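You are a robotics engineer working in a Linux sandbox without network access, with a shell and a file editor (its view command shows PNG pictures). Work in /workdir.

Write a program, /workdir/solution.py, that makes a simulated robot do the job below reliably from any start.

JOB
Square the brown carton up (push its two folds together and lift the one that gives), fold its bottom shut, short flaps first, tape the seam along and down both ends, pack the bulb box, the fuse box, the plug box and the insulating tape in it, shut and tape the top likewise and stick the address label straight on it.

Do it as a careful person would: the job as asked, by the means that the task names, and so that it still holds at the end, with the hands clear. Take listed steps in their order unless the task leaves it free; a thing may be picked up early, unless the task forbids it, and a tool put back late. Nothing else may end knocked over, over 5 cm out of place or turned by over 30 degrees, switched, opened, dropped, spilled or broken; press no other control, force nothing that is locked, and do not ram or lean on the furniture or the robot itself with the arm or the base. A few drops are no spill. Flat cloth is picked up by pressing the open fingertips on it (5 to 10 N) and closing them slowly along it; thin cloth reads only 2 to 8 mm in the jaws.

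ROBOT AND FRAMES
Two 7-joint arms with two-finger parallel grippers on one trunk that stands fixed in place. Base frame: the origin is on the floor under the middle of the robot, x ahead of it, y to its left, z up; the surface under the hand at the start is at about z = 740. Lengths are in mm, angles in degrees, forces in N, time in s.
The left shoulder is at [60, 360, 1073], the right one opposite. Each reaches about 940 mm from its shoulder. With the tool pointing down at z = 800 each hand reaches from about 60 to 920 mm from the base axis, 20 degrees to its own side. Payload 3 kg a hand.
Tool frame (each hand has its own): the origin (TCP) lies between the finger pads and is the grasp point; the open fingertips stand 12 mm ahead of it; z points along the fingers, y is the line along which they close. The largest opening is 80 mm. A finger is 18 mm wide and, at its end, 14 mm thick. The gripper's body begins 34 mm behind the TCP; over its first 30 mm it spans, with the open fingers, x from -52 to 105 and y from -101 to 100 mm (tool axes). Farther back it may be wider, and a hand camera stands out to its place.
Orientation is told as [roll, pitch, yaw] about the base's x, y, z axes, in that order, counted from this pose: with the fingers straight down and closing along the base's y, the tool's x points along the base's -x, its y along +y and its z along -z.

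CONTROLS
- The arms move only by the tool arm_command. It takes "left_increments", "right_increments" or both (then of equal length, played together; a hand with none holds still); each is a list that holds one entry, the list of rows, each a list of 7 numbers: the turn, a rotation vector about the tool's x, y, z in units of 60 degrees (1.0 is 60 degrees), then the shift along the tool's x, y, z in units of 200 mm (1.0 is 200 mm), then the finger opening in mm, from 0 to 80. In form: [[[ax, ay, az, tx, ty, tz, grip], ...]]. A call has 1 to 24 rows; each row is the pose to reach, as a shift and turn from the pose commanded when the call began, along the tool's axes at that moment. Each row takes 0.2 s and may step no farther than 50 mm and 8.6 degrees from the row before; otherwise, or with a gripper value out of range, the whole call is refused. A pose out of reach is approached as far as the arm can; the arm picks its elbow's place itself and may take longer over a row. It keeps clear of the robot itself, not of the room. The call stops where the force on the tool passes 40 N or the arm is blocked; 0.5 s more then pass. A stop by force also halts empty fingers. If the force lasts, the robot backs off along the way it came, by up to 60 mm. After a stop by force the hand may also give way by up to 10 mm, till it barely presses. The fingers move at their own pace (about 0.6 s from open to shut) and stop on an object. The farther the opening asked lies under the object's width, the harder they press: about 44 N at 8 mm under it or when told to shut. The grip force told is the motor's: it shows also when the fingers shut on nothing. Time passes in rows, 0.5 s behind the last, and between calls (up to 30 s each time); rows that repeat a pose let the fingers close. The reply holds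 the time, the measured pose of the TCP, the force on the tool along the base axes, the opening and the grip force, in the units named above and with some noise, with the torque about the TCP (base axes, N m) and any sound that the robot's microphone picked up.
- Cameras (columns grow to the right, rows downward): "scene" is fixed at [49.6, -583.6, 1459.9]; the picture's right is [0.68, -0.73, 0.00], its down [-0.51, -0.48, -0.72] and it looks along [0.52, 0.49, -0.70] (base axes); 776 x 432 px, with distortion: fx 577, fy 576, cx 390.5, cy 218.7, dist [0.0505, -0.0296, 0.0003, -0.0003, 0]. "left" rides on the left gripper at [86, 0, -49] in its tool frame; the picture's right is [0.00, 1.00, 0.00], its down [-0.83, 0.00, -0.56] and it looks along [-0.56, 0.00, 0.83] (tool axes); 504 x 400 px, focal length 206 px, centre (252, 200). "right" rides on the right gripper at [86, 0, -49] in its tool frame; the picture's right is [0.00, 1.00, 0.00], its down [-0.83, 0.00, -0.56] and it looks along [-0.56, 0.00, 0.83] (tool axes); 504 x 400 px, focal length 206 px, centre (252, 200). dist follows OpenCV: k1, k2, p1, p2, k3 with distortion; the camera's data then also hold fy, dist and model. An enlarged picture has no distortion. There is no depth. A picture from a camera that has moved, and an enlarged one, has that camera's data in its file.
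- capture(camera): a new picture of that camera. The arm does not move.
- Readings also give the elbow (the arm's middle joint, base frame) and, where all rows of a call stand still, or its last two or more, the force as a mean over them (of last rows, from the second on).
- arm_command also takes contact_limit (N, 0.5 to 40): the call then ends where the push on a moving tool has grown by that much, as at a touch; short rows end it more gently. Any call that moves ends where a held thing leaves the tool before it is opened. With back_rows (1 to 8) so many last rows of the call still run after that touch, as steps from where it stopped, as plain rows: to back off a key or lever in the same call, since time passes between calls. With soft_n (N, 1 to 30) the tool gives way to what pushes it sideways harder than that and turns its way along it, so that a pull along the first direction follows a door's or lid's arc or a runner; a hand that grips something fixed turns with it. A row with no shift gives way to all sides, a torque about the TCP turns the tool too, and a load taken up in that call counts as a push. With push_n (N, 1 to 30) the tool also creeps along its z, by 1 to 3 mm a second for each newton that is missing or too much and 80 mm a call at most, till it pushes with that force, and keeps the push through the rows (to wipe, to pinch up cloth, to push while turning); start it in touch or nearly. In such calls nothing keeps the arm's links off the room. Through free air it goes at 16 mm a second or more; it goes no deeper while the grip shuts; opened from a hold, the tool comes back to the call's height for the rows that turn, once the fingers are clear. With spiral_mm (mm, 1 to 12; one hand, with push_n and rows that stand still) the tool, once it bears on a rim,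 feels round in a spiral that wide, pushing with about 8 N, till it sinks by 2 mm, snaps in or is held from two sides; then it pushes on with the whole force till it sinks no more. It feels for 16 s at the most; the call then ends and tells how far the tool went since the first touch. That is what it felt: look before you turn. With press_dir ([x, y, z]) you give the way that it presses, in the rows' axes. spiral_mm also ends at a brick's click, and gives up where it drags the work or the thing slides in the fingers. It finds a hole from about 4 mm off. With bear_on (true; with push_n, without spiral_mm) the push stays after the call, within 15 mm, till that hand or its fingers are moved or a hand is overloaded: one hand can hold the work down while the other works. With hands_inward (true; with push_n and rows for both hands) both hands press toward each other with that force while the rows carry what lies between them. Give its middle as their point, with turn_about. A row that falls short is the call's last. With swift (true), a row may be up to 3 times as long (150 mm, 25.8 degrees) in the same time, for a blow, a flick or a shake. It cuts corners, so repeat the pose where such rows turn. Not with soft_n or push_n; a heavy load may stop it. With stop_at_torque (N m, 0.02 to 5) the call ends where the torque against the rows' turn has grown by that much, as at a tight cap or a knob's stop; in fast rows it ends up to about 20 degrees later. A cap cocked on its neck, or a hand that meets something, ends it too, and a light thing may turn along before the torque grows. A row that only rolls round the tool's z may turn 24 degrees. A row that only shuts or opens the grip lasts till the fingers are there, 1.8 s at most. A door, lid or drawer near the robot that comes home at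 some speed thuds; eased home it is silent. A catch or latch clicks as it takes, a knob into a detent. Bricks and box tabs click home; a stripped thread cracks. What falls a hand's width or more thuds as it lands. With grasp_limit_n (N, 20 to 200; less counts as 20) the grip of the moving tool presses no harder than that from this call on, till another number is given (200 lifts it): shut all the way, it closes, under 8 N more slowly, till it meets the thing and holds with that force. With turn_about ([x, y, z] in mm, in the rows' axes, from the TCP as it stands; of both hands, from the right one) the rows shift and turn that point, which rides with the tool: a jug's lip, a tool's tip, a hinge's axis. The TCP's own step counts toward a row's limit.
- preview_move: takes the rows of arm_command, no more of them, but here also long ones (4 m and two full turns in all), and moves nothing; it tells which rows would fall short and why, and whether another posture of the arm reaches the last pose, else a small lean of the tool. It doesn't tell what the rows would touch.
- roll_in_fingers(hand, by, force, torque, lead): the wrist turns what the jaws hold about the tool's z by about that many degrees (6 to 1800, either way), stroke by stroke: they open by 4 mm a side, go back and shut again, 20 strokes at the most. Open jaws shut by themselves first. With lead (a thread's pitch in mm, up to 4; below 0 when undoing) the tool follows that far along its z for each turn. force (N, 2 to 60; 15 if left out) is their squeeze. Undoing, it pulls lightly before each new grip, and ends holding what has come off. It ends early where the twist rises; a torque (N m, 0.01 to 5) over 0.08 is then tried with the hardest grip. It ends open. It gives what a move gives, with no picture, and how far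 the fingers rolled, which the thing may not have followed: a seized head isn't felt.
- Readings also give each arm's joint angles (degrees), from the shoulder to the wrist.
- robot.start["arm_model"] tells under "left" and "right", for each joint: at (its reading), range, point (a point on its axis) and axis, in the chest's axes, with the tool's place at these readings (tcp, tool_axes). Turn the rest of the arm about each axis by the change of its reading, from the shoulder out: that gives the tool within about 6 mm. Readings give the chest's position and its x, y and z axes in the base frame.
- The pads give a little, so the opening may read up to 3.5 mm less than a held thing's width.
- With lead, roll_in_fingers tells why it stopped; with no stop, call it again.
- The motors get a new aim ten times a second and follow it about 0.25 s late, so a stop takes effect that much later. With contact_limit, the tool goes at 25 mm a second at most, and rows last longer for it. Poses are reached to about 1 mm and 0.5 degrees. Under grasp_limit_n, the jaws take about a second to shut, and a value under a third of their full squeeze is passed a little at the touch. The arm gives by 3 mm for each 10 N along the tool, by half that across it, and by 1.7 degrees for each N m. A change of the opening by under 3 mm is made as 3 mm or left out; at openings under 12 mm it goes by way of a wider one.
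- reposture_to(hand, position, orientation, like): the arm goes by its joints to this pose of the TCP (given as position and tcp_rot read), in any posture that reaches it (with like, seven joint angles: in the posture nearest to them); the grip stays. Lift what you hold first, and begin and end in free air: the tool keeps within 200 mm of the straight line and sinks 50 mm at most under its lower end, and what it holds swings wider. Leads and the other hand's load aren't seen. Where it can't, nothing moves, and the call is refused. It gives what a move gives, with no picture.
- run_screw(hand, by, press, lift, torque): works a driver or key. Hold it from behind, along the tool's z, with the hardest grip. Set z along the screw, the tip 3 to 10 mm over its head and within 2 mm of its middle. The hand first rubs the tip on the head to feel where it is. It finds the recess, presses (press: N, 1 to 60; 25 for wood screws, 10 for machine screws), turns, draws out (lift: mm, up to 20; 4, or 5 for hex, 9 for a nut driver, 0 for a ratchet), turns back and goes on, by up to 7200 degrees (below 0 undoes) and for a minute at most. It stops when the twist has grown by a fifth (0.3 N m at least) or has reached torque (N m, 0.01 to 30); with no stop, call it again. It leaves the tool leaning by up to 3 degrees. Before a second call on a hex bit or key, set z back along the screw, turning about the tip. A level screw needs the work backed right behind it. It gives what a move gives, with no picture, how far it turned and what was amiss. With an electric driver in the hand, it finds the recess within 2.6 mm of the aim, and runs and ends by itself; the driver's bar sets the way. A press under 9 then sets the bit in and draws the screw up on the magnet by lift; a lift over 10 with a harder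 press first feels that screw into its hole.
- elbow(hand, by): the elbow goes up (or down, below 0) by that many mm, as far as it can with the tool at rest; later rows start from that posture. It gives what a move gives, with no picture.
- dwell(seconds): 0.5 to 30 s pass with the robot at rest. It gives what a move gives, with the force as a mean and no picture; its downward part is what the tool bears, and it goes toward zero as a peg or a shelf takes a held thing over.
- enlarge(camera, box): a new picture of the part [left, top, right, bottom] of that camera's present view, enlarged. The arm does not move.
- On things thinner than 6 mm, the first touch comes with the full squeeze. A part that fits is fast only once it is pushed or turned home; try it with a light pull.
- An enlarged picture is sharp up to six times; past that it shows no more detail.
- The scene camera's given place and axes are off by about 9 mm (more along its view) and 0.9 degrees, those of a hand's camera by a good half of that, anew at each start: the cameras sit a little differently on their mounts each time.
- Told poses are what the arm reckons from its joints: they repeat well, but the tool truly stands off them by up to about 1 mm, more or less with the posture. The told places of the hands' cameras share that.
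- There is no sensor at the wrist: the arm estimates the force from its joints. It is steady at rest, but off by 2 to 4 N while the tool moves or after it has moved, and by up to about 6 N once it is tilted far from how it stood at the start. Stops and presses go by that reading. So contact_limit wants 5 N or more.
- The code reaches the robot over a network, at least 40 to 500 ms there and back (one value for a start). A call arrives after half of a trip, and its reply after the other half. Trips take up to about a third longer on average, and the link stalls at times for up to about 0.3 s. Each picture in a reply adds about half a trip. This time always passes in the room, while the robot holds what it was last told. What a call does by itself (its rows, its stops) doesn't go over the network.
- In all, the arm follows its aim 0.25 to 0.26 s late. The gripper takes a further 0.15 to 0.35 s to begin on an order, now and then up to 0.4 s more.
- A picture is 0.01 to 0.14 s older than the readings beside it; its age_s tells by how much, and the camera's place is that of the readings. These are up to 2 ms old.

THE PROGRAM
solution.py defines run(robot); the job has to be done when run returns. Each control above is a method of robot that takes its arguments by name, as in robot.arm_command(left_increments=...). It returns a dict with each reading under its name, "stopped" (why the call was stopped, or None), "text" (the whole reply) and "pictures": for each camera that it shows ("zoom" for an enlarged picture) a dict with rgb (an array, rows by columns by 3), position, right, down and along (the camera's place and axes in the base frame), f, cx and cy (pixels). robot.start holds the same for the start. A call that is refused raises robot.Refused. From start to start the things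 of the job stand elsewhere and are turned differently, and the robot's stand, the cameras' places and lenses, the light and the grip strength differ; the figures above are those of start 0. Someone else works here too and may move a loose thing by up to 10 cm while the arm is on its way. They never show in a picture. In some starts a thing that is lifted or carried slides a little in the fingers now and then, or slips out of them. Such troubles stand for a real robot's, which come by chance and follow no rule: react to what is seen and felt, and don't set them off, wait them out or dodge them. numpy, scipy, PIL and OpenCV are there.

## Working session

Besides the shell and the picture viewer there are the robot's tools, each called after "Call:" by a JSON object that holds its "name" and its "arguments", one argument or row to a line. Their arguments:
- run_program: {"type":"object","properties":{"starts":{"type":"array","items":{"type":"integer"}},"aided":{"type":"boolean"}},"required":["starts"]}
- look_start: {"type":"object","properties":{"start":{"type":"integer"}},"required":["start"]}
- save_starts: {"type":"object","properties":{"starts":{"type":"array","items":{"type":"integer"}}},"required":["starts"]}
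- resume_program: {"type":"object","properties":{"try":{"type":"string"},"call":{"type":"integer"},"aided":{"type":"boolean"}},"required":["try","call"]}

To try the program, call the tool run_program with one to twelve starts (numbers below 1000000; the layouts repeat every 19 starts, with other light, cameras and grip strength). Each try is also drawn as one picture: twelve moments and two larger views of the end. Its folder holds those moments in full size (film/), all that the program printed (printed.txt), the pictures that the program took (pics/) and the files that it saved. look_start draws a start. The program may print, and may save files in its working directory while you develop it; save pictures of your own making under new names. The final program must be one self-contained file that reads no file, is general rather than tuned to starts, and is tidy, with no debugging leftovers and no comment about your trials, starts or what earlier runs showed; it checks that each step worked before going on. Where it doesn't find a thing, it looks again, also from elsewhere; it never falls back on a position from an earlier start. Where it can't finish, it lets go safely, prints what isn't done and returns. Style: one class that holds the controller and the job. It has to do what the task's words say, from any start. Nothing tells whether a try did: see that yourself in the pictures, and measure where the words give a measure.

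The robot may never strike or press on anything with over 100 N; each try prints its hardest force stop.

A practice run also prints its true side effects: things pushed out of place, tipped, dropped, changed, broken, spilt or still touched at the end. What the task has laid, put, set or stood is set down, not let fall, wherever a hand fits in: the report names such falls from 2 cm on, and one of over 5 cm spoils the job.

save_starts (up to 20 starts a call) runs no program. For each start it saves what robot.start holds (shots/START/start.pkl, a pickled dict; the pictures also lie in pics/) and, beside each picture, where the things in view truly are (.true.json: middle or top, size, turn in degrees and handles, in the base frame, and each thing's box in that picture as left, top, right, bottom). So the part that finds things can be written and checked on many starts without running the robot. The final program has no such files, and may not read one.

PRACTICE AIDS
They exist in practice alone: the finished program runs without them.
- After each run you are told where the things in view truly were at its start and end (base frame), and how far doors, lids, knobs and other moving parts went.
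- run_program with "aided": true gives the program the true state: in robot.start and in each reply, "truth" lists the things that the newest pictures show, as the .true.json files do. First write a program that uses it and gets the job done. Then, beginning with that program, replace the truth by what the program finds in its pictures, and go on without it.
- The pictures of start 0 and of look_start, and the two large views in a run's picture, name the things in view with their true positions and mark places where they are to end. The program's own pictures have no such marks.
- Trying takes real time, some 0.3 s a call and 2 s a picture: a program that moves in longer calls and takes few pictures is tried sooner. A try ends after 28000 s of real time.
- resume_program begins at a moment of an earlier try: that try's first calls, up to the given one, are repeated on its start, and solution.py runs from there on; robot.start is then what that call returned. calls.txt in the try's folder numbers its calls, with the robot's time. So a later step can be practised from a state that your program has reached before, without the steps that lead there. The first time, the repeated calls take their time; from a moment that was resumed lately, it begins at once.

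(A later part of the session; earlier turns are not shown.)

```bash
cd /workdir; sed -n 1,420p src/d_job.py
```

```text
    # ------------------------------------------------------------------ where to work

    def frame_of(self, across):
        """The carton's place, with the yaw of the way ahead: along its length, or across it."""
        x, y, yaw = self.places['carton']
        return vec(x, y, wrap(yaw + 90 * across, 180))

    def station(self, outline, depth, works, arriving, gap=(25, 4), turns=(-10, 0, 10, 20, 30)):
        """The best place for the carton.  There its outline is clear of other things, it has so much depth of
        desk on the robot's side, and the arms can do the works, even if it comes to stand a little off.  Works are
        legs laid out round the origin, or functions that rate places.  Arriving rates the way to one place."""
        def rated(work, places, tries):
            return work(places) if callable(work) else self.rate(work, places, tries)[0]

        here = self.places['carton']
        xs = np.arange(self.desk + depth - 10, self.places['leaflet'][0] - 80, 15)
        ys = self.places['leaflet'][1] + np.arange(-240, 241, 24)
        places = np.array([*itertools.product(xs, ys, turns), self.frame_of(True), self.frame_of(False)])
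        costs = (penalty(self.room_on_way(outline, places, places, 1), *gap)
                 + penalty(places[:, 0] - self.desk - depth, 15, -15) + NO_GO * (np.abs(places[:, 2]) > 55)
                 + 0.01 * np.linalg.norm(places[:, :2] - here[:2], axis=1) + 0.02 * np.abs(places[:, 2]))
        for work in works:
            fit = costs < min(NO_GO, costs.min() + 40)
            costs[~fit] += NO_GO
            if fit.any():
                costs[fit] += rated(work, places[fit], 20)
        least, best = 2 * NO_GO, None
        for index in costs.argsort()[:80]:
            if costs[index] > min(least - 4, NO_GO):
                break
            way = arriving(places[index])
            if way < NO_GO and costs[index] + way < least:
                around = places[index] + np.array([(4, 4, 3), (4, -4, -3), (-4, 4, -3), (-4, -4, 3)])
                risk = np.mean(sum(rated(work, around, 40) for work in works) >= NO_GO)
                if costs[index] + way + 40 * risk < least:
                    least, best = costs[index] + way + 40 * risk, places[index]
        if best is None:
            raise RuntimeError('no room on the desk')
        return best

    def room_on_way(self, outline, starts, ends, count=10):
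        """The least gap between an outline of the carton and other things, on straight ways."""
        places = np.linspace(*np.broadcast_arrays(starts, ends), count)
        x, y, _ = outline.T
        c, s = cos(places[..., 2:]), sin(places[..., 2:])
        points = np.stack([places[..., :1] + c * x - s * y, places[..., 1:2] + s * x + c * y, TABLE + 10 + 0 * c * x], -1)
        return gaps(points, self.obstacles('carton')).min((0, -1))

    def way_cost(self, outline, start, end):
        """How near the carton comes to other things on its way."""
        return penalty(self.room_on_way(outline, start, end), 20, min(5, self.room_on_way(outline, start, start) - 3))

    def work(self, legs, **outcome):
        """Runs legs on the carton and measures what came of it.  If they are cut short, the hands go back."""
        self.stage(legs)
        try:
            self.play(legs)
        except RuntimeError as trouble:
            print(f'Backing off: {trouble}')
            self.retrace()
            self.see_carton({}, outcome)
        else:
            self.see_carton(outcome, {})

    def cost_of(self, legs, but=('carton',)):
        return self.rate(legs, [ORIGIN], 40, but=but)[0][0]

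    @staticmethod
    def circle(radius):
        return np.array([radius * ring / 4 * heading(turn) for ring in (1, 2, 3, 4) for turn in range(0, 360, 60 // ring)])

    @staticmethod
    def rectangle(ahead, aside):
        shares = np.linspace(-1, 1, 11)
        return np.array([(ahead * a, aside * b, 0) for a in shares for b in shares])

    # ------------------------------------------------------------------ squaring

    @staticmethod
    def fold_pose(hand, opened, lift, lean, force, slide):
        """The fingers' sides on one fold of the lying carton.  Its walls are opened by an angle, its long
        lower wall is lifted by another, and the corner that it stands on has slid so far to the right."""
        corner = vec(0, -35 - slide, TABLE + 3.2)
        folds = {'left': corner + 2 * HALF_LENGTH * vec(0, cos(lift), sin(lift)),
                 'right': corner + 2 * HALF_WIDTH * vec(0, -cos(opened - lift), sin(opened - lift))}
        axes = leaning(hand, lean[hand == 'right']) @ yawed(90 * SIDE[hand])
        squeeze = SIDE[hand] * unit(folds['right'] - folds['left']) * force / 2.75
        spot = vec(-8.7 - 3.3 * min(1, 1.3 * sin(min(opened, 90))), 0, 9.5 if hand == 'left' else 5)
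        return touching(folds[hand] + squeeze, axes, spot, 40)

    def squaring(self):
        """Push the two folds together and lift the one that gives, past square, for the card springs back."""
        def over(hand, height):
            return shifted(self.fold_pose(hand, 2, 0, (0, 0), -14, 0), height * UP)

        def away(hand, aside, height):
            return shifted(self.fold_pose(hand, 90, 11, (38, 0), -4, 145), vec(0, SIDE[hand] * aside, height))

        def arc(rows, step, wait=0):
            return both(self.fold_pose, rows, step=step, turn=4, wait=wait)

        return [both(over, [(140,), (16,)], step=25), both(over, [(0,)], step=4, hold=1),
                both(self.fold_pose, [(2, 0, (0, 0), 31, 0)], step=3),
                arc([(4, 0, (0, 0), 31, 0), (7, 0, (0, 0), 28, 0), (10, 0, (0, 0), 22, 0), (15, 1, (0, 0), 14, 0),
                     (20, 2, (0, 0), 8, 0)], 4),
                arc([(30, 5, (3, 0), 5, 10), (50, 12, (10, 0), 2, 40), (70, 22, (18, 0), 2, 70),
                     (90, 32, (26, 0), 1, 100), (110, 38, (35, 0), 1, 120), (120, 40, (40, 0), 1, 130),
                     (133, 47, (47, 7), 1, 130)], 8, 20),
                arc([(120, 40, (40, 0), 1, 130), (100, 28, (40, 0), 0, 140), (90, 20, (38, 0), 0, 145)], 8),
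                arc([(90, 11, (38, 0), 0, 145)], 5),
                both(away, [(0, 0), (16, 3)], step=4), both(away, [(30, 60), (45, 170)], step=20)]

    def dragging(self, start, end):
        """Slide the flat carton under the fingertips of both hands."""
        across = heading(90 - (start[2] + end[2]) / 2)
        flat = placed(self.shape_of('carton'), (0, 0, -90))

        def press(hand, place, height, apart, nearer):
            spot = np.clip(SIDE[hand] * apart * across + nearer * np.cross(UP, across), (-100, -160, 0), (100, 160, 0))
            spot += TABLE * UP
            top = 50 - 50 * ray_depths(spot + 50 * UP, spot + vec(20, 0, 0) * [[-1], [0], [1]], flat).min()
            return touching(place * (1, 1, 0) + yawed(place[2]) @ spot + (top + height) * UP,
                            yawed(-90 * SIDE[hand]) @ FINGERS_DOWN @ about(LEFT, 4), vec(0, 0, 12.5), 12)

        def legs(*spread):
            return [both(press, [(start, 130, *spread), (start, 15, *spread)]),
                    both(press, [(start, -3.5, *spread)], step=4, hold=1),
                    both(press, [(place, -3.5, *spread) for place in np.linspace(start, end, 7)], step=12),
                    both(press, [(end, 15, *spread)], step=6), both(press, [(end, 130, *spread)])]

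        return min((legs(apart, nearer) for apart in (140, 115) for nearer in (0, 55)), key=self.cost_of)

    def room_to_slide(self, starts, ends):
        """The flat carton's least gap from other things and from the desk's edge, on straight ways."""
        return np.minimum(self.room_on_way(self.rectangle(126, 187), starts, ends),
                          np.minimum(starts, ends)[..., 0] - self.desk - 50)

    def next_slide(self, here, goal):
        """Where to slide the flat carton first on a free way to the goal; None if there is no such way."""
        needed = min(self.room_to_slide(here, here) - 2, 6)
        if self.room_to_slide(here, goal) < needed:
            vias = (here + goal) / 2 + np.random.default_rng(3).normal(size=(400, 3)) * (45, 60, 25)
            vias = vias[self.room_to_slide(here, vias) > needed]
            rooms = self.room_to_slide(vias, goal)
            if not (rooms > needed).any():
                return None
            goal = vias[(np.minimum(rooms, 20) - 0.02 * np.abs(vias - goal).sum(1) - NO_GO * (rooms < needed)).argmax()]
        return here + (goal - here) / np.ceil(abs(goal[2] - here[2]) / 50 + 1e-6)

    def square_up(self):
        works = [self.squaring(), at_place(self.standing_up(ORIGIN, ORIGIN)[:2], (0, -70, 0))]
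        for _ in range(8):
            here = vec(*self.places['carton'][:2], wrap(self.places['carton'][2] + 90))

            def sliding(place):
                if np.abs(place - here).max() < 1:
                    return 0
                end = self.next_slide(here, place)
                return NO_GO if end is None else 8 + 5 * (np.abs(end - place).max() > 1)

            goal = self.station(self.rectangle(126, 187), 85, works, sliding, (8, -8))
            if np.abs(goal - here).max() < 1:
                break
            end = self.next_slide(here, goal)
            self.work(self.dragging(here, end), place=end - (0, 0, 90))
        else:
            raise RuntimeError('the flat carton does not slide')
        self.work(at_place(self.squaring(), here), place=here - 70 * heading(here[2] + 90) - (0, 0, 90), skew=0)
        if 12 < abs(self.skew) < 80:
            raise RuntimeError('the carton did not stay square')
        return abs(self.skew) < 12

    # ------------------------------------------------------------------ turning the carton

    @staticmethod
    def pad_pose(hand, place, level, half, lean, tilt, offset):
        """The edge of the outer finger's pad on a side wall; the offset from the middle tilts with the hand."""
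        turn = yawed(place[2]) @ about(LEFT, tilt)
        point = vec(place[0], place[1], level) + turn @ (offset + SIDE[hand] * half * LEFT)
        return touching(point, turn @ leaning(hand, lean), vec(0, SIDE[hand] * 40, 12), 80)

    def standing_up(self, start, end):
        """Take the lying carton by its end walls and stand it on its far flaps."""
        low, high = MIDDLE_LEVEL['lying'], MIDDLE_LEVEL['inverted']
        grip = HALF_LENGTH - 0.5

        def pads(hand, place, level, half, tilt):
            return self.pad_pose(hand, place, level, half, 40, tilt, about(LEFT, 15) @ UP * 47)

        swing = [(start + share * (end - start), TABLE + (low - TABLE) * cos(90 * share)
                  + (high - TABLE) * sin(90 * share) + (22 if share < 1 else 10), grip, 90 * share - 15)
                 for share in np.linspace(0, 1, 10)]
        return [both(pads, [(start, low + 100, 130, -15), (start, low, 130, -15)]),
                both(pads, [(start, low, grip, -15)], step=4, hold=2), both(pads, swing, step=20, turn=5),
                both(pads, [(end, high, grip, 75)], step=4, hold=1), both(pads, [(end, high, 126, 75)], step=5),
                both(pads, [(end, high + 150, 135, 75), (end, high + 170, 145, 55)])]

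    def stand_up(self):
        start = self.frame_of(True)
        end = self.station(self.circle(140), 85, [self.short_folding('inverted'), self.standing_up(ORIGIN, ORIGIN)[3:]],
                           lambda place: self.cost_of(self.standing_up(start, place))
                           + self.way_cost(self.rectangle(120, 114), start, place))
        self.work(self.standing_up(start, end), stance='inverted', place=end - (0, 0, 90), skew=0, flaps=OPEN)
        return self.stance == 'inverted'

    def tipping(self, start, end, second):
        """Take the carton by its long walls and tip it a quarter turn toward the robot."""
        before, after = (MIDDLE_LEVEL[stance] for stance in (('inverted', 'on end'), ('on end', 'upright'))[second])
        contact, grip, lift, rise = (((0, 0, 34), 73.5, 10, 0), ((25, 0, 95.5), 70, 15, 45))[second]

        def pads(hand, place, level, half, tilt):
            return self.pad_pose(hand, place, level, half, 55, tilt, about(LEFT, -55) @ contact)

        ahead = heading(end[2])
        swing = [(start + share * (end + 25 * second * ahead - start), TABLE + (before - TABLE) * cos(90 * share)
                  + (after - TABLE) * sin(90 * share) + lift + rise * share + 3.5 * second * share, grip, 55 - 90 * share)
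                 for share in np.linspace(0, 1, 13)]
        return [both(pads, [(start, before + 90, 105, 55), (start, before, 97, 55)]),
                both(pads, [(start, before, grip, 55)], step=4, hold=2), both(pads, swing, step=20, turn=5),
                both(pads, [(end + 5 * second * ahead, after + 10 + 18 * second, grip, -35),
                            (end, after + 3.5 * second, grip, -35)], step=5, hold=1),
                both(pads, [(end, after + 3.5 * second, 94, -35)], step=5),
                both(pads, [(end - 25 * ahead, after + 35, 115, -35), (end + 20 * ahead, after + 130 + 60 * second, 145, -5)])]

    def tip_on_end(self):
        start = self.frame_of(False)
        end = self.station(self.rectangle(150, 85), 70,
                           [self.tipping(ORIGIN, ORIGIN, 0)[3:], self.tipping(ORIGIN, ORIGIN, 1)[:3]],
                           lambda place: self.cost_of(self.tipping(start, place, 0))
                           + self.way_cost(self.rectangle(125, 80), start, place))
        self.work(self.tipping(start, end, 0), stance='on end', place=end + (0, 0, 180), skew=0, flaps=OPEN)
        return self.stance == 'on end'

    def tip_upright(self):
        start = self.frame_of(False)
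        end = self.station(self.circle(140), 110,
                           [self.tipping(ORIGIN, ORIGIN, 1)[3:], self.spreading(), self.raising(), self.packing_costs],
                           lambda place: self.cost_of(self.tipping(start, place, 1)) + self.crowding(place)
                           + self.way_cost(self.rectangle(115, 80), start, place))
        self.work(self.tipping(start, end, 1), stance='upright', place=end, skew=0, flaps=OPEN)
        return self.stance == 'upright'

    def carrying(self, hand, flap, flip, end):
        """Pinch one upright flap and carry the carton along the desk to a place."""
        start = self.places['carton']
        half, wall = (HALF_LENGTH, SHORT_WALL) if flap % 2 else (HALF_WIDTH, LONG_WALL)
        spot = (heading(90 * flap - 90) * (half + CARD / 2 - 55 * sin(self.flaps[flap]))
                + (MIDDLE_LEVEL[self.stance] + wall + 55) * UP)

        def pinch(share, height, opening):
            pose = spot + height * UP, yawed(90 * flap + flip) @ FINGERS_DOWN, opening
            return pose_at(pose, start + share * (end - start))

        return [{hand: [pinch(0, 80, 40), pinch(0, 0, 40)], 'step': 20}, {hand: [pinch(0, 0, 0)], 'hold': 4},
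                {hand: [pinch(share, 2, 0) for share in np.linspace(0, 1, 11)] + [pinch(1, 0, 0)], 'step': 12, 'turn': 4},
                {hand: [pinch(1, 0, 40)], 'hold': 3}, {hand: [pinch(1, 80, 40)], 'step': 25}]

    def best_carrying(self, frame, across):
        """The cost, the legs and the end of the easiest carry to a station; no legs if the carton stands there."""
        x, y, yaw = start = self.places['carton']
        turn = wrap(frame[2] + 90 * across - yaw, 180)
        if np.linalg.norm(frame - (x, y, frame[2] + 2 * turn)) < 10:
            return 0, None, start
        plans = [(NO_GO, [], start)]
        for change in (turn, turn - 180 * np.sign(turn)):
            end = vec(*frame[:2], yaw + change)
            cost = 3 + 0.02 * abs(change) + self.way_cost(self.rectangle(114, 79), start, end)
            if abs(change) < 135 and cost < NO_GO:
                for way in itertools.product(HANDS, (0, 2) if self.flaps[::2].min() > -25 else (1, 3), (0, 180)):
                    plans.append((cost + self.cost_of(self.carrying(*way, end)), self.carrying(*way, end), end))
        return min(plans, key=lambda plan: plan[0])

    def carry_for(self, works, across, depth=85, extra=lambda place: 0, **choice):
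        """Sets the carton where the works can be done, with its length along the way ahead or across it."""
        frame = self.station(self.circle(140), depth, works,
                             lambda place: self.best_carrying(place, across)[0] + extra(place), **choice)
        for _ in range(4):
            _, legs, end = self.best_carrying(frame, across)
            if not legs:
                return
            self.work(legs, place=end)

    # ------------------------------------------------------------------ flaps

    @staticmethod
    def flap_pose(hand, stance, long, angle, radius, lean, gap=0, hook=False):
        """The inner fingertip on the flap at the hand's side: on its outside, or hooked behind it."""
        k = SIDE[hand]
        hinge = vec(0, k * ((HALF_WIDTH if long else HALF_LENGTH) + CARD / 2),
                    MIDDLE_LEVEL[stance] + (LONG_WALL if long else SHORT_WALL))
        tip, outside = vec(0, -k * sin(angle), cos(angle)), vec(0, k * cos(angle), sin(angle))
        edge = 52 if angle + lean < 90 and not hook else 40
        return touching(hinge + radius * tip + outside * (CARD / 2 + gap) * (-1 if hook else 1),
                        leaning(hand, lean), vec(0, -k * edge, 12), 80)

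    def short_folding(self, stance):
        """Both short flaps, pressed well past level and held there, so that they spring back to level."""
        def tips(hand, *row):
            return self.flap_pose(hand, stance, False, *row)

        return [both(tips, [(0, 140, 30, 25), (0, 50, 30, 18)], step=25),
                both(tips, [(angle, 50, 30 - angle / 6) for angle in range(0, 91, 10)], step=8,
                     options={'contact_limit': 20}),
                both(tips, [(angle, 48 - (angle - 90) * 0.15, 15) for angle in range(100, 151, 10)], step=12, wait=15),
                both(tips, [(angle, 45, 15) for angle in range(140, 64, -15)], step=12),
                both(tips, [(50, 50, 20), (10, 150, 30)], step=25)]

    def long_folding(self, stance):
        def tips(hand, *row):
            return self.flap_pose(hand, stance, True, *row)

        return [both(tips, [(0, 150, 42, 25), (0, 52, 42, 18)]),
                both(tips, [(angle, 52 - angle / 9, 42) for angle in range(0, 91, 10)], step=8, wait=12),
                both(tips, [(75, 45, 42), (60, 48, 42), (45, 50, 42, 5), (20, 150, 42, 20)], step=15)]

    def spreading(self, most=90):
        """Bend the long flaps outward."""
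        def hooks(hand, angle, radius, gap=0):
            return self.flap_pose(hand, 'upright', True, -angle, radius, 22 - min(angle, most) / 8, gap, True)

        return [both(hooks, [(0, 150, 12), (0, 56, 12)], step=25),
                both(hooks, [(angle, 56) for angle in np.linspace(10, most, 9)], step=8, wait=12),
                both(hooks, [(most * 2 / 3, 56), (most / 3, 56, 5), (most / 6, 150)], step=15)]

    def raising(self):
        """Bring the long flaps back up.  They stay leaning out a little, or the short ones would jam on them."""
        def tips(hand, *row):
            return self.flap_pose(hand, 'upright', True, *row)

        return [both(tips, [(-35, 170, 35, 20), (-50, 100, 35, 20), (-50, 62, 35, 14)], step=20),
                both(tips, [(angle, 60, 35) for angle in (-40, -30, -20, -10, 0, 8)], step=8, hold=10),
                both(tips, [(-15, 60, 35, 5), (-18, 150, 35, 10)], step=15)]

    def fold(self, legs, across, flaps):
        """Works on the flaps, after carrying the carton elsewhere if the arms can't do it where it stands."""
        frame = self.frame_of(across)
        if abs(frame[2]) > 55 or self.rate(legs, [frame], 150)[0][0] >= NO_GO:
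            self.carry_for([legs], across)
        self.work(at_place(legs, self.frame_of(across)), flaps=flaps)

    def spread_flaps(self):
        """Makes room for the hand."""
        self.fold(self.spreading(), False, SPREAD)
        return self.flaps[::2].max() < -40

    def raise_flaps(self):
        self.see_carton()
        self.fold(self.raising() if self.flaps[::2].max() < 0 else self.spreading(22), False, (-6, 0, -6, 0))
        return self.flaps[::2].max() < 0 and self.flaps[::2].min() > -22

    def fold_short(self):
        if self.stance == 'upright' and self.flaps[::2].max() > 2:
            self.raise_flaps()
        self.fold(self.short_folding(self.stance), True, (self.flaps[0], 90, self.flaps[2], 90))
        return self.flaps[1::2].min() > 82

    def stroke_costs(self, places):
        self.hold_gun(GUN_SEAT)
        costs = self.rate(self.whole_stroke(), places, 24)[0]
        self.loads['right'] = NO_LOAD
        return costs

    def fold_long(self):
        """Folds the long flaps at the place where the seam will be taped.  They spring half open again."""
        if self.flaps[::2].max() < 15:
            later = self.tipping(ORIGIN, ORIGIN, 0)[:2] if self.stance == 'inverted' else self.label_laying('left', 1)
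            self.carry_for([self.stroke_costs, self.long_folding(self.stance), later], False, 112,
                           turns=(10, 20, 30, 40, 50))
        self.work(at_place(self.long_folding(self.stance), self.frame_of(False)), flaps=SPRUNG)
        self.strokes = self.strokes_seen = 0
        return self.flaps[::2].min() > 35

    # ------------------------------------------------------------------ taping

    def top(self):
        return MIDDLE_LEVEL[self.stance] + LONG_WALL + CARD / 2

    def wielding(self, pose):
        """The hand's pose that gives the held gun a pose."""
        return touching(pose[0], pose[1] @ about(LEFT, -self.seat[2]), vec(self.seat[0], 0, self.seat[1]), pose[2])

    def hold_gun(self, seat):
        self.seat = seat
        self.loads['right'] = np.column_stack([GUN_SPHERES[:, :3] @ about(LEFT, -seat[2]) + (seat[0], 0, seat[1]),
                                               GUN_SPHERES[:, 3]])

    def rolling(self, x, z, tilt, pry=0):
        """The pose that has the roller so far beyond and above the middle of the carton's top.  With pry the
        hand turns on against the grip, which then presses the roller to a wall like a spring."""
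        along, aside = vec(-sin(tilt), 0, -cos(tilt)), vec(cos(tilt), 0, -sin(tilt))
        position, axes, opening = self.wielding(
            touching(vec(x, 0, self.top() + z), axes_from(np.cross(-along, aside), aside), ROLLER, 0))
        return position, axes @ yawed(pry), opening

    def holding_down(self, x, z, azimuth):
        """One fingertip on each long flap, with the hand leaning toward an azimuth."""
        axes = yawed(azimuth) @ about(LEFT, 28) @ yawed(180) @ FINGERS_DOWN
        return touching(vec(x, 0, self.top() + z), axes, vec(9, 0, 12), 80)

    def taping(self, level=ROLLER_RADIUS, near=-ROLLER_OUT, pry=12):
        """The stroke, part by part.  The roller goes up the far end, along the seam at a level, down the near
        end and away till the tape parts.  The left hand holds the flaps down ahead of it, then behind it."""
        gun, holder, far = self.rolling, self.holding_down, ROLLER_OUT
        return {
            'to far end': [{'left': [holder(-50, 100, 126)], 'right': [gun(140, 110, -6)]},
                           {'left': [holder(-50, 40, 126)]}, {'left': [holder(-50, -4, 126)], 'step': 8, 'hold': 2},
                           {'right': [gun(140, 40, -6), gun(136, -44, -6)], 'step': 15}],
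            'up': [{'right': [gun(far, -44, -6, pry), gun(far, -8, -6, pry)]}],
            'to top': [{'right': [gun(far, -8, -6), gun(far + 5, -8, -6)], 'step': 4, 'turn': 3},
                       {'right': [gun(far + 5, 26, -8), gun(96, 26, -11)], 'step': 8, 'hold': 1}],
            'tacking': [{'right': [gun(96, level, -11), gun(50, level, -11)], 'step': 5, 'hold': 2}],
            'along': [{'left': [holder(-50, 20, 126)], 'step': 6}, {'left': [shifted(holder(0, 60, 100), 150 * LEFT)]},
                      {'right': [gun(-104, level, -11)], 'step': 7, 'hold': 2},
                      {'right': [gun(-104, level + 12, -11), gun(-125, 26, -35)], 'step': 8},
                      {'left': [holder(60, 50, 80)]}, {'left': [holder(60, -4, 80)], 'step': 6, 'hold': 2},
                      {'right': [gun(-far - 12, 22, -72), gun(-far - 12, -7, -72)], 'step': 10, 'turn': 4, 'hold': 2}],
            'down': [{'right': [gun(near, -7, -72, -pry), gun(near, -42, -72, -pry)]}],
            'away': [{'right': [gun(near - 24, -40, -72, -pry), gun(near - 48, -35, -60), gun(-210, -35, -30),
                                gun(-250, -35, 0)], 'step': 10, 'turn': 4, 'hold': 1},
                     {'right': [gun(-250, 100, 0)], 'step': 25}, {'left': [holder(60, 130, 80)], 'step': 15}]}
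```

```bash
cd /workdir; sed -n 420,700p src/d_job.py
```

```text
                     {'right': [gun(-250, 100, 0)], 'step': 25}, {'left': [holder(60, 130, 80)], 'step': 15}]}

    def whole_stroke(self):
        return sum(self.taping().values(), [])

    def over_gun(self, place, height, opening, back=0):
        return self.wielding((place * (1, 1, 0) + (TABLE + 29 + height) * UP - back * heading(place[2]),
                              yawed(place[2]) @ FINGERS_DOWN, opening))

    def take_gun(self):
        """Takes the gun by its handle, right behind the roll."""
        def over(*rows):
            return [self.over_gun(self.places['tape gun'], *row) for row in rows]

        self.seat = GUN_SEAT
        for _ in range(5):
            if self.lies['tape gun'] < 0:
                self.turn_gun_over()
                continue
            self.stage([{'right': over((150, 60, 14), (0, 60, 14), (220, 60))}], ('tape gun', 'carton'))
            if self.find_near('right', 'tape gun') < 10:
                self.play([{'right': over((150, 44, 14), (40, 44, 14))}])
                if self.lower('right', *over((0, 44, 14)), 12):
                    self.play([{'right': over((0, 30, 14)), 'hold': 2}, {'right': over((0, 30)), 'step': 3, 'hold': 2}])
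                    self.grip('right', 0, grasp_limit_n=200)
                    width = self.opening('right')
                    self.play([{'right': over((20, 0)), 'step': 5, 'hold': 2}])
                    if abs(width - HANDLE) < 2.5 and abs(self.opening('right') - width) < 0.45:
                        if self.gun_home is None:
                            self.gun_home = self.places['tape gun']
                        self.pick_up('right', 'tape gun', self.return_gun)
                        self.hold_gun(GUN_SEAT)
                        return self.play([{'right': over((220, 0)), 'step': 20}])
                self.retrace()
            self.find_again('tape gun')
        raise RuntimeError('cannot take the tape gun')

    @staticmethod
    def swinging(place, flip, *rows):
        """The hand on the end of the gun's handle, which is raised by an angle about the gun's nose."""
        return [pose_at((vec(205 - 284 * cos(raised), 0, TABLE + 24 + 284 * sin(raised) + lift),
                         about(LEFT, -pitch) @ yawed(flip) @ FINGERS_DOWN, opening), place)
                for raised, lift, pitch, opening in rows]

    def turn_gun_over(self):
        """Lifts the gun lightly by the end of its handle, so that it hangs, and lays it down on its other side."""
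        def raising(flip):
            arc = [(raised, 0, 0, 0) for raised in range(0, 81, 10)] + [(85, 70, 0, 0)]
            return [{'right': self.swinging(self.places['tape gun'], flip, *rows), 'step': 14}
                    for rows in ([(0, 150, 0, 56)], [(0, 30, 0, 56)], [(0, 0, 0, 56)], arc)]

        def laying(flip):
            arc = [(raised, 2, max(raised - 25, 0), 0) for raised in range(70, -1, -10)]
            return [{'right': self.swinging(home, 180 - flip, *rows), 'step': 10} for rows in ([(70, 90, 45, 0)], arc)]

        def lay_down():
            self.stage(laying(flip))
            self.move(**laying(flip)[1], options={'contact_limit': 25})
            self.grip('right', 56, grasp_limit_n=200)
            self.put_down('right', 'tape gun', home)
            self.rise()
            self.find_again('tape gun')

        home = self.places['tape gun'] if self.gun_home is None else self.gun_home
        flip = min((0, 180), key=lambda flip: sum(self.cost_of(legs, ('tape gun', 'carton'))
                                                  for legs in (raising(flip), laying(flip))))
        self.stage(raising(flip), ('tape gun', 'carton'))
        self.find_near('right', 'tape gun')
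        *approach, down, up = raising(flip)
        self.play(approach)
        self.lower('right', *down['right'], 12)
        self.grip('right', 0, grasp_limit_n=20)
        if abs(self.opening('right') - HANDLE) > 5:
            self.retrace()
            return self.find_again('tape gun')
        self.pick_up('right', 'tape gun', lay_down)
        self.loads['right'] = np.array([(0, 0, 70, 40), (0, 0, 165, 85), (0, 0, 245, 55)])
        self.play([up])
        lay_down()

    def see_gun(self):
        """Measures with the left camera how the hanging gun lies in the jaws.  False if it isn't seen."""
        position, axes = self.pose('right')

        def build(seat):
            return moved(held_gun_shape(seat), position, axes), None

        ahead = np.degrees(np.arctan2(axes[1, 1], axes[0, 1]))
        self.face(position - 40 * UP, (300, 360), ahead + vec(-30, -15, 0), (0, 15, 30), ['left'],
                  right=[self.aim['right']])
        views = [self.look('left', build(self.seat)[0], 40)]
        fits = [self.fit(views, build, self.seat + (slid, 0, turned), (12, 5, 8), (), (14, 9, 5, 3))
                for slid in (0, -15) for turned in (0, -10, 10)]
        seat, seen, good = max(fits, key=lambda fit: fit[2].sum())
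        if good.sum() < 0.4 * (seen.sum() + 10):
            return False
        self.hold_gun(seat)
        return True

    def return_gun(self):
        def over(*rows):
            return [self.over_gun(self.gun_home, *row) for row in rows]

        self.stage([{'right': over((220, 0), (100, 0))}])
        self.play([{'right': over((45, 0))}])
        self.lower('right', *over((0, 0)), 12, 4)
        self.grip('right', 34)
        self.put_down('right', 'tape gun', self.gun_home)
        self.play([{'right': [shifted(self.aim['right'], -8 * heading(self.gun_home[2]), 44)], 'step': 4},
                   {'right': over((150, 44, 14)), 'step': 20}])
        if self.find_near('right', 'tape gun') > 25:
            self.find_again('tape gun')
        self.gun_home = None

    def press_tail(self, pose_of, heights):
        """Rolls tape onto an end wall.  At each height the hand pries on till the tape is heard to unroll, or
        till something else than the jaws gives way.  Gives the last pry."""
        pry, shut = 0, self.opening('right')
        for height in heights:
            rips = self.rips
            for pry in np.arange(pry, 21, 1.5):
                self.play([{'right': [pose_of(height, pry)], 'step': 4, 'hold': 2}])
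                if self.rips > rips or pry - 2.9 * (self.opening('right') - shut) > 6.5:
                    break
        return pry

    def stroke(self):
        """Draws one length of tape.  The roller feels for the carton's top and for its near end."""
        frame = self.frame_of(False)

        def gun(*row):
            return pose_at(self.rolling(*row), frame)

        def go(part, **felt):
            self.play(at_place(self.taping(**felt)[part], frame))

        self.stage(at_place(self.whole_stroke(), frame))
        self.see_gun()
        self.stage(at_place(self.whole_stroke(), frame))
        go('to far end')
        self.press_tail(lambda z, pry: gun(ROLLER_OUT, z, -6, pry), (-44, -27, -8))
        go('to top')
        rips, levels = self.rips, np.arange(21, 2, -1.5)
        level = levels[self.feel('right', [gun(96, z, -11) for z in levels], lambda force, _: force[2] > 8.5)]
        go('tacking', level=level)
        if self.rips == rips:
            raise RuntimeError('the tape does not stick')
        go('along', level=level)
        rips, walls = self.rips, np.arange(-9, 16, 1.5) - ROLLER_OUT
        near = walls[self.feel('right', [gun(x, -7, -72) for x in walls], lambda force, parted: (
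            self.rips > rips or parted > 0.5 or force @ heading(frame[2]) < -8))]
        pry = self.press_tail(lambda z, pry: gun(near, z - min(pry, 6), -72, -pry), (-7, -25, -43)[self.rips > rips:])
        go('away', near=near, pry=pry)

    def tape_seen(self, end):
        """Whether tape covers one half of the seam, and on how many of three spots down that end it lies.
        Glare can hide it, so what isn't seen is looked for from another side too."""
        frame = self.frame_of(False) + (0, 0, 90 - 90 * end)
        origin, axes = vec(frame[0], frame[1], self.top()), yawed(frame[2])
        wall = HALF_LENGTH + CARD
        corner = origin + axes @ vec(wall, 0, -10)
        spots = [(x, 0) for x in range(15, 101, 17)] + [(wall, z) for z in (-13, -30, -48)]

        def band(view, x, z):
            """Whether the colour changes at one edge of the band at least."""
            points = np.array([[(x, y + dy, z + dz) for dy in range(-3, 4) for dz in (-2, 0, 2)]
                               for y in (-34, -14, 14, 34)])
            colours = np.median(self.sample(view['chroma'], self.project(view, origin + points @ axes.T), np.nan), 1)
            return (np.linalg.norm(colours[[1, 2]] - colours[[0, 3]], axis=1) > 0.17).any()

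        seen, azimuths = np.zeros(len(spots), bool), frame[2] + 180 + np.arange(-60, 61, 20)
        for _ in range(2):
            hand = self.face(corner, (230, 280), azimuths, (45, 55))
            view = self.look(hand, [solid(corner, ORIGIN)], 110)
            seen |= [band(view, *spot) for spot in spots]
            if seen[:6].sum() > 3 and seen[6:].all():
                break
            along = view['axes'][:, 2]
            azimuths = azimuths[np.abs(wrap(azimuths - np.degrees(np.arctan2(along[1], along[0])))) > 30]
        return seen[:6].sum() > 3, seen[6:].sum()

    def taped(self):
        """Whether tape lies along the seam and down both ends.  After a second stroke, shorter tails will do."""
        self.see_carton({'flaps': SHUT})
        seams, tails = zip(*map(self.tape_seen, (1, -1)))
        if not any(seams):
            self.see_carton({'flaps': SPRUNG})
        return all(seams) and min(tails) >= (3 if self.strokes < 2 else 2)

    def tape(self):
        """Draws a length of tape, unless one has been drawn that is yet to be looked at."""
        if self.strokes == self.strokes_seen:
            self.take_gun()
            self.stroke()
            self.strokes += 1
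            self.return_gun()
        done = self.taped()
        self.strokes_seen = self.strokes
        return done

    def fetch_gun(self):
        """Takes the gun back to its place if it has been left elsewhere."""
        if self.gun_home is not None:
            self.take_gun()
            self.return_gun()
        return True

    # ------------------------------------------------------------------ packing

    def packing_costs(self, places):
        """How well the goods can be brought to a carton at each of the places."""
        puts = {hand: np.min([self.rate([{hand: [(vec(0, 10 * k, z), yawed(-90 * k) @ FINGERS_DOWN @ about(LEFT, 18), 60)
                                                  for z in (990, 800)]}], places)[0] for k in (-1, 1)], 0)
                for hand in HANDS}
        costs = 0
        for name in GOODS.keys() - self.packed:
            x, y, _ = self.places[name]
            spots = [(x, y, yaw) for yaw in range(0, 360, 45)]
            picks = {hand: np.sort(self.rate([{hand: [(UP * z, FINGERS_DOWN, 60) for z in (980, 790)]}], spots,
                                             but=list(self.things))[0])[2] for hand in HANDS}
            costs += np.minimum(np.min([picks[hand] + puts[hand] for hand in HANDS], 0), 30) / 2
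            costs += penalty(np.linalg.norm(places[:, :2] - (x, y), axis=1), 260, 120) / 2
        return costs

    def inside_costs(self, points):
        """How tight the open carton is for sets of points that come down into it.  The long flaps give."""
        frame = self.frame_of(False)
        _, aside, above = np.abs((points - vec(*frame[:2], 0)) @ yawed(frame[2])).T
        beyond, above = aside - HALF_WIDTH, above - self.top()
        least, most = (np.maximum(-beyond, above * sin(angle) - beyond * cos(angle)).min(0) for angle in (50, 78))
        return penalty(most, 10, 2) + 0.25 * np.maximum(3 - least, 0)

    @staticmethod
    def holding(size, point, yaw, holds, opening):
        """Poses of the hand on a thing that stands on a point.  A hold is a pitch, and a spot on the thing."""
        return [(point + max(size[2] + rise, 18) * UP - offset * heading(yaw),
                 yawed(yaw) @ FINGERS_DOWN @ about(LEFT, pitch), opening) for pitch, offset, rise in holds]

    @staticmethod
    def hull_of(poses):
        points = hand_points(poses[0][2])
        return np.array([position + points @ axes.T for position, axes, _ in poses])

    def tightness(self, poses, solids):
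        """How near the hand comes to the solids and to the desk, on its way down to each of the poses."""
        points = self.hull_of(poses) + UP * np.arange(0, 71, 14)[:, None, None, None]
        near = [part for part in solids if gaps(poses[0][0], [part]) < 330]
        return penalty(np.minimum(gaps(points, near), points[..., 2] - TABLE + 6).min((0, 2)), 9, 2)

    def grasps(self, name, source, solids, longest=100):
        """For each way round that the jaws can take one of the goods: its turn, holds, poses and their costs."""
        size, round_ = self.lies[name], name == 'insulating tape'
        for turn in range(0, 360, 30 if round_ else 90):
            length, width = size[:2] if turn % 180 == 0 else size[1::-1]
            if width <= 70 and length <= longest:
                reach = 0 if round_ else length / 2 - 12
                holds = np.array(list(itertools.product(
                    range(-10, 31, 5), np.unique(np.linspace(-reach, reach, 7)), (-4, 1))))
                poses = self.holding(size, vec(*source[:2], TABLE), source[2] + turn, holds, min(80, width + 20))
                costs = self.tightness(poses, solids) + np.abs(holds + (0, 0, 4)) @ (0.02, 0.05, 0.6) + 0.04 * width
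                if costs.min() < NO_GO:
                    yield turn, holds, poses, costs

    def crowding(self, place):
        """How much an open carton at the place hinders the taking of the goods that are yet to be packed."""
        carton, names = placed(carton_shape('upright', 0, SPREAD), place), [n for n in GOODS if n not in self.packed]
        total = 0
        for number, name in enumerate(names):
            if gaps(vec(*self.places[name][:2], TABLE + 100), carton) < 130:
                solids = self.obstacles('carton', *names[:number + 1]) + carton
                total += min([40] + [costs.min() for *_, costs in self.grasps(name, self.places[name], solids)]) - 2
        return total

    def transfers(self, name, source, spot, yaws, longest=100):
        """Ways to take one of the goods from a place and set it on a spot, with the hand at one of the yaws
        there: (cost, hand, grasp, release, the thing's place after it), the best first."""
        others = self.obstacles(name, 'carton')
        solids = others + placed(self.shape_of('carton'), self.places['carton'])
        ways = []
        for (turn, holds, grasps, taking), yaw in itertools.product(self.grasps(name, source, solids, longest), yaws):
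            releases = self.holding(self.lies[name], spot, yaw, holds, grasps[0][2])
```

```bash
cd /workdir; sed -n 700,960p src/d_job.py
```

```text
            releases = self.holding(self.lies[name], spot, yaw, holds, grasps[0][2])
            if spot[2] > TABLE:
                costs = taking + self.inside_costs(self.hull_of(releases)) + self.tightness(releases, others)
            else:
                costs = taking + self.tightness(releases, solids)
            best = costs.argmin()
            for hand in HANDS * bool(costs[best] < NO_GO):
                reaching = sum(self.cost_of([{hand: [self.over(pose), pose]}], self.small_things())
                               for pose in (grasps[best], releases[best]))
                ways.append((costs[best] + reaching, hand, grasps[best], releases[best], vec(*spot[:2], yaw - turn)))
        return sorted((way for way in ways if way[0] < NO_GO), key=lambda way: way[0])

    @staticmethod
    def small_things():
        return (*GOODS, 'carton', 'label')

    @staticmethod
    def over(pose):
        return shifted(pose, UP * (975 - pose[0][2]))

    def packings(self, name, source):
        aside, under, longest = SLOTS[name]
        frame = self.frame_of(False)
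        spot = frame * (1, 1, 0) + aside * self.packing_side * heading(frame[2] + 90)
        spot[2] = TABLE + CARD + (self.lies[under][2] if under else 0)
        return self.transfers(name, source, spot, [frame[2] - 90, frame[2] + 90], longest)

    def next_transfer(self, name):
        """The way into the carton, or to a free spot from where there is one.  Also gives which of the two."""
        source = self.places[name]
        direct = self.packings(name, source)
        if direct and direct[0][0] < 28:
            return direct[0], True
        frame = self.frame_of(False)
        spots = np.array([(x, y, TABLE) for x in np.arange(self.desk + 55, 700, 25) for y in np.arange(-200, 300, 25)])
        costs = (penalty(gaps(spots + 10 * UP, self.obstacles(name)), 110, 50)
                 + 0.01 * np.linalg.norm(spots[:, :2] - (450, frame[1] + 200), axis=1))
        best = (direct[0][0], direct[0], True) if direct else (2 * NO_GO, None, False)
        for _ in range(5):
            spot = spots[costs.argmin()]
            costs[np.linalg.norm(spots - spot, axis=1) < 60] += NO_GO
            for way in self.transfers(name, source, spot, [-90, -45, 0, 45, 90])[:6]:
                onward = self.packings(name, way[4])
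                if onward and way[0] + onward[0][0] + 8 < best[0]:
                    best = (way[0] + onward[0][0] + 8, way, False)
            if best[0] < 30:
                break
        return best[1:]

    def take(self, name, hand, grasp):
        """Looks at one of the goods from close by and lifts it.  False if it has to be tried anew."""
        self.stage([{hand: [self.over(grasp), grasp]}], self.small_things())
        self.play([{hand: [shifted(grasp, 110 * UP)]}])
        before = self.places[name]
        if self.find_near(hand, name) < 6:
            turn = yawed(self.places[name][2] - before[2])
            grasp = self.places[name] * (1, 1, 0) + turn @ (grasp[0] - before * (1, 1, 0)), turn @ grasp[1], grasp[2]
            self.play([{hand: [shifted(grasp, 35 * UP)]}])
            if self.lower(hand, grasp, 9):
                self.grip(hand, 0, grasp_limit_n=20)
                if min(abs(self.opening(hand) - side) for side in self.lies[name][:2]) < 5:
                    self.pick_up(hand, name, functools.partial(self.set_down, name, hand, grasp, self.places[name]))
                    self.loads[hand] = np.array([(0, 0, 10, 55)])
                    self.play([{hand: [shifted(self.over(grasp), 0, 0)]}])
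                    return True
        self.retrace()
        self.find_again(name)
        return False

    def set_down(self, name, hand, release, place, below=0, above=15):
        """Lowers one of the goods till it bears on something, which may be so much below or above what is planned."""
        self.stage([{hand: [shifted(self.over(release), 0, 0), shifted(release, 0, 0)]}], self.small_things())
        self.play([{hand: [shifted(release, 150 * UP, 0)]}])
        self.lower(hand, shifted(release, (1 - below) * UP, 0), 14, 4 if below else 8)
        if not self.holds(hand):
            raise RuntimeError('the ' + name + ' has slipped out')
        if self.aim[hand][0][2] > release[0][2] + above:
            self.packing_side *= -1
            self.play([{hand: [shifted(self.over(release), 0, 0)], 'step': 20}])
            raise RuntimeError('the ' + name + ' does not go down')
        opening = min(self.opening(hand) + 16, 80)
        self.grip(hand, opening, grasp_limit_n=200)
        self.put_down(hand, name, place)
        self.play([{hand: [shifted(self.over(release), 0, opening)], 'step': 20}])

    def pack(self, name):
        for _ in range(4):
            if name in self.packed:
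                break
            way, inside = self.next_transfer(name)
            if way is None:
                self.carry_for([self.raising(), self.packing_costs], False, 110, self.crowding)
                continue
            _, hand, grasp, release, place = way
            if not self.take(name, hand, grasp):
                continue
            if inside and self.jumbled:
                height = release[0][2] - grasp[0][2]
                self.set_down(name, hand, release, place, height, self.top() - TABLE - 10 - height - self.lies[name][2])
            else:
                self.set_down(name, hand, release, place)
            if inside:
                del self.things[name]
                if not self.find_inside([self.look(hand)], name):
                    self.find_again(name)
        return name in self.packed

    # ------------------------------------------------------------------ the label

    @staticmethod
    def label_pose(edge, flip, x, z, pitch, opening):
        """Fingers one over the other, their tips so far beyond and above the label's near edge."""
        axes = axes_from(vec(cos(pitch), 0, -sin(pitch)), flip * vec(sin(pitch), 0, cos(pitch)))
        return touching(edge + vec(x, 0, z), axes, vec(0, 0, 12), opening)

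    def label_taking(self, hand, flip):
        def tips(*rows):
            return [self.label_pose(vec(-57, 0, LABEL_LEVEL), flip, x, z, 38, opening) for x, z, opening in rows]

        return [{hand: tips((-50, 110, 30), (-35, 3, 30)), 'step': 15}, {hand: tips((14, 0, 30)), 'step': 5, 'hold': 1},
                {hand: tips((19, 12, 30)), 'step': 4}, {hand: tips((19, 13, 0)), 'hold': 6},
                {hand: tips((21, 28, 0), (27, 38, 0), (29, 51, 0), (35, 62, 0)), 'step': 4},
                {hand: tips((35, 150, 0)), 'step': 8}]

    def label_laying(self, hand, flip):
        def tips(*rows):
            return [self.label_pose(vec(-57, LABEL_ASIDE, self.top()), flip, *row) for row in rows]

        return [{hand: tips((48, 150, 38, 0), (48, 80, 38, 0)), 'step': 6, 'hold': 1},
                {hand: tips((47, 72, 38, 0), (36, 62, 38, 0), (30, 50, 40, 0), (28, 38, 42, 0), (26, 28, 46, 0),
                            (26, 20, 50, 0)), 'step': 3, 'hold': 1},
                {hand: tips((26, 20, 50, 12)), 'hold': 3}, {hand: tips((0, 45, 50, 12)), 'step': 3},
                {hand: tips((-30, 110, 50, 12)), 'step': 10}]

    def label_pressing(self, hand, flip):
        """Both fingertips on each third of the label."""
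        def tips(x, z):
            return touching(vec(x, LABEL_ASIDE, self.top() + z), yawed(90 - 90 * flip) @ FINGERS_DOWN, 12 * UP, 24)

        return [{hand: [tips(x, z) for z in heights]} for x in (-42, 0, 42) for heights in ((25, 6), (-6,), (25,))]

    def label_seen(self):
        """The label's place on the carton, from the carton's own; None if it isn't seen there."""
        frame = self.frame_of(False)
        hand = self.face(vec(*frame[:2], self.top()), (260, 320), range(-60, 61, 30), (75, 85))
        view = self.look(hand, self.things['carton'], 20)
        shape = [solid((0, 0, self.top() - TABLE), (57, 38, 0.2), colour='white')]
        quality, place = self.locate([view], shape, frame, 90, 45, 10)
        return (place - frame) @ yawed(frame[2]) if quality > 0.15 else None

    def label(self):
        if not self.label_taken or self.label_seen() is None:
            hand = self.face(vec(*self.places['label'][:2], LABEL_LEVEL), (220, 280), range(-60, 61, 30), (65, 80))
            if self.find_near(hand, 'label') > 10:
                self.find_again('label')
            self.lay_label()
        place = self.label_seen()
        if place is None:
            return False
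        frame = self.frame_of(False)
        frame += yawed(frame[2]) @ (place - LABEL_ASIDE * LEFT)
        legs = min((at_place(self.label_pressing(hand, flip), frame) for hand in HANDS for flip in (1, -1)),
                   key=self.cost_of)
        hand, = legs[0]
        self.stage(legs)
        for near, down, up in zip(legs[::3], legs[1::3], legs[2::3]):
            self.play([dict(near, hold=2)])
            self.feel(hand, rows_between(self.aim, down, 1.5, 1)[hand], lambda force, _: force[2] > 9)
            self.play([up])
        self.rise()
        if abs(place[2]) > 5:
            print(f'The label sits {abs(place[2]):.0f} degrees askew.')
        return True

    def lay_label(self):
        def lay():
            self.stage(at_place(self.label_laying(hand, flip), frame))
            self.see_label(hand, flip)
            self.perform(at_place(self.label_laying(hand, flip), frame))
            self.held, self.loads[hand] = None, NO_LOAD

        frame = self.frame_of(False)
        hand, flip = min(itertools.product(HANDS, (1, -1)), key=lambda way: (
            self.rate(self.label_taking(*way), [self.places['label']], 60, but=['label'])[0][0]
            + self.rate(self.label_laying(*way), [frame], 60)[0][0]))
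        self.perform(at_place(self.label_taking(hand, flip), self.places['label']), ('label', 'carton'))
        self.label_taken = True
        self.held, self.loads[hand] = (hand, 'label', lay), np.array([(0, -flip * 30, 45, 55)])
        lay()

    def see_label(self, hand, flip):
        pass

    # ------------------------------------------------------------------ the job

    def pick_up(self, hand, name, put_back):
        self.held = (hand, name, put_back)
        del self.things[name]

    def put_down(self, hand, name, place):
        self.held, self.loads[hand], self.trail = None, NO_LOAD, []
        self.note(name, place)

    def holds(self, hand):
        return self.opening(hand) > 10 and self.now[hand + '_grip_force'] > 5

    def let_go(self):
        """Takes the hands off the work, puts back what they hold, and finds what they have dropped."""
        self.now = self.robot.dwell(seconds=1)
        self.rise()
        if self.held:
            hand, name, put_back = self.held
            if name == 'label' or self.holds(hand):
                put_back()
            else:
                self.grip(hand, 80, grasp_limit_n=200)
                self.held, self.loads[hand] = None, NO_LOAD
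                self.places[name] = vec(*self.aim[hand][0][:2], 0)
                self.find_again(name)
        if self.desk:
            self.see_carton()

    def attempt(self, step):
        """Runs a step and tells whether it has worked."""
        for action in (step, self.let_go, self.let_go):
            try:
                return bool(action())
            except (RuntimeError, self.robot.Refused) as trouble:
                print(f'Trouble: {trouble}')
        return False

    def steps(self):
        def shutting(end):
            return [(f'folding the short {end} flaps', self.fold_short), (f'folding the long {end} flaps', self.fold_long),
                    (f'taping the {end}', self.tape)]

        return [('finding the things', self.survey), ('squaring the carton', self.square_up),
                ('standing it up', self.stand_up), *shutting('bottom'), ('tipping it on end', self.tip_on_end),
                ('tipping it upright', self.tip_upright), ('spreading the flaps', self.spread_flaps),
                *[(f'packing the {name}', functools.partial(self.pack, name)) for name in GOODS],
                ('raising the flaps', self.raise_flaps), *shutting('top'), ('sticking the label on', self.label),
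                ('putting the tape gun back', self.fetch_gun), ('clearing the hands', self.clear)]

    def clear(self):
        self.stage([])
        return True

    def run(self):
        steps = self.steps()
        for number, (_, step) in enumerate(steps):
            if not any(self.attempt(step) for _ in range(4)):
                print('Not done: ' + ', '.join(name for name, _ in steps[number:-1]) + '.')
                self.attempt(self.clear)
                return


def run(robot):
    Packer(robot).run()
```

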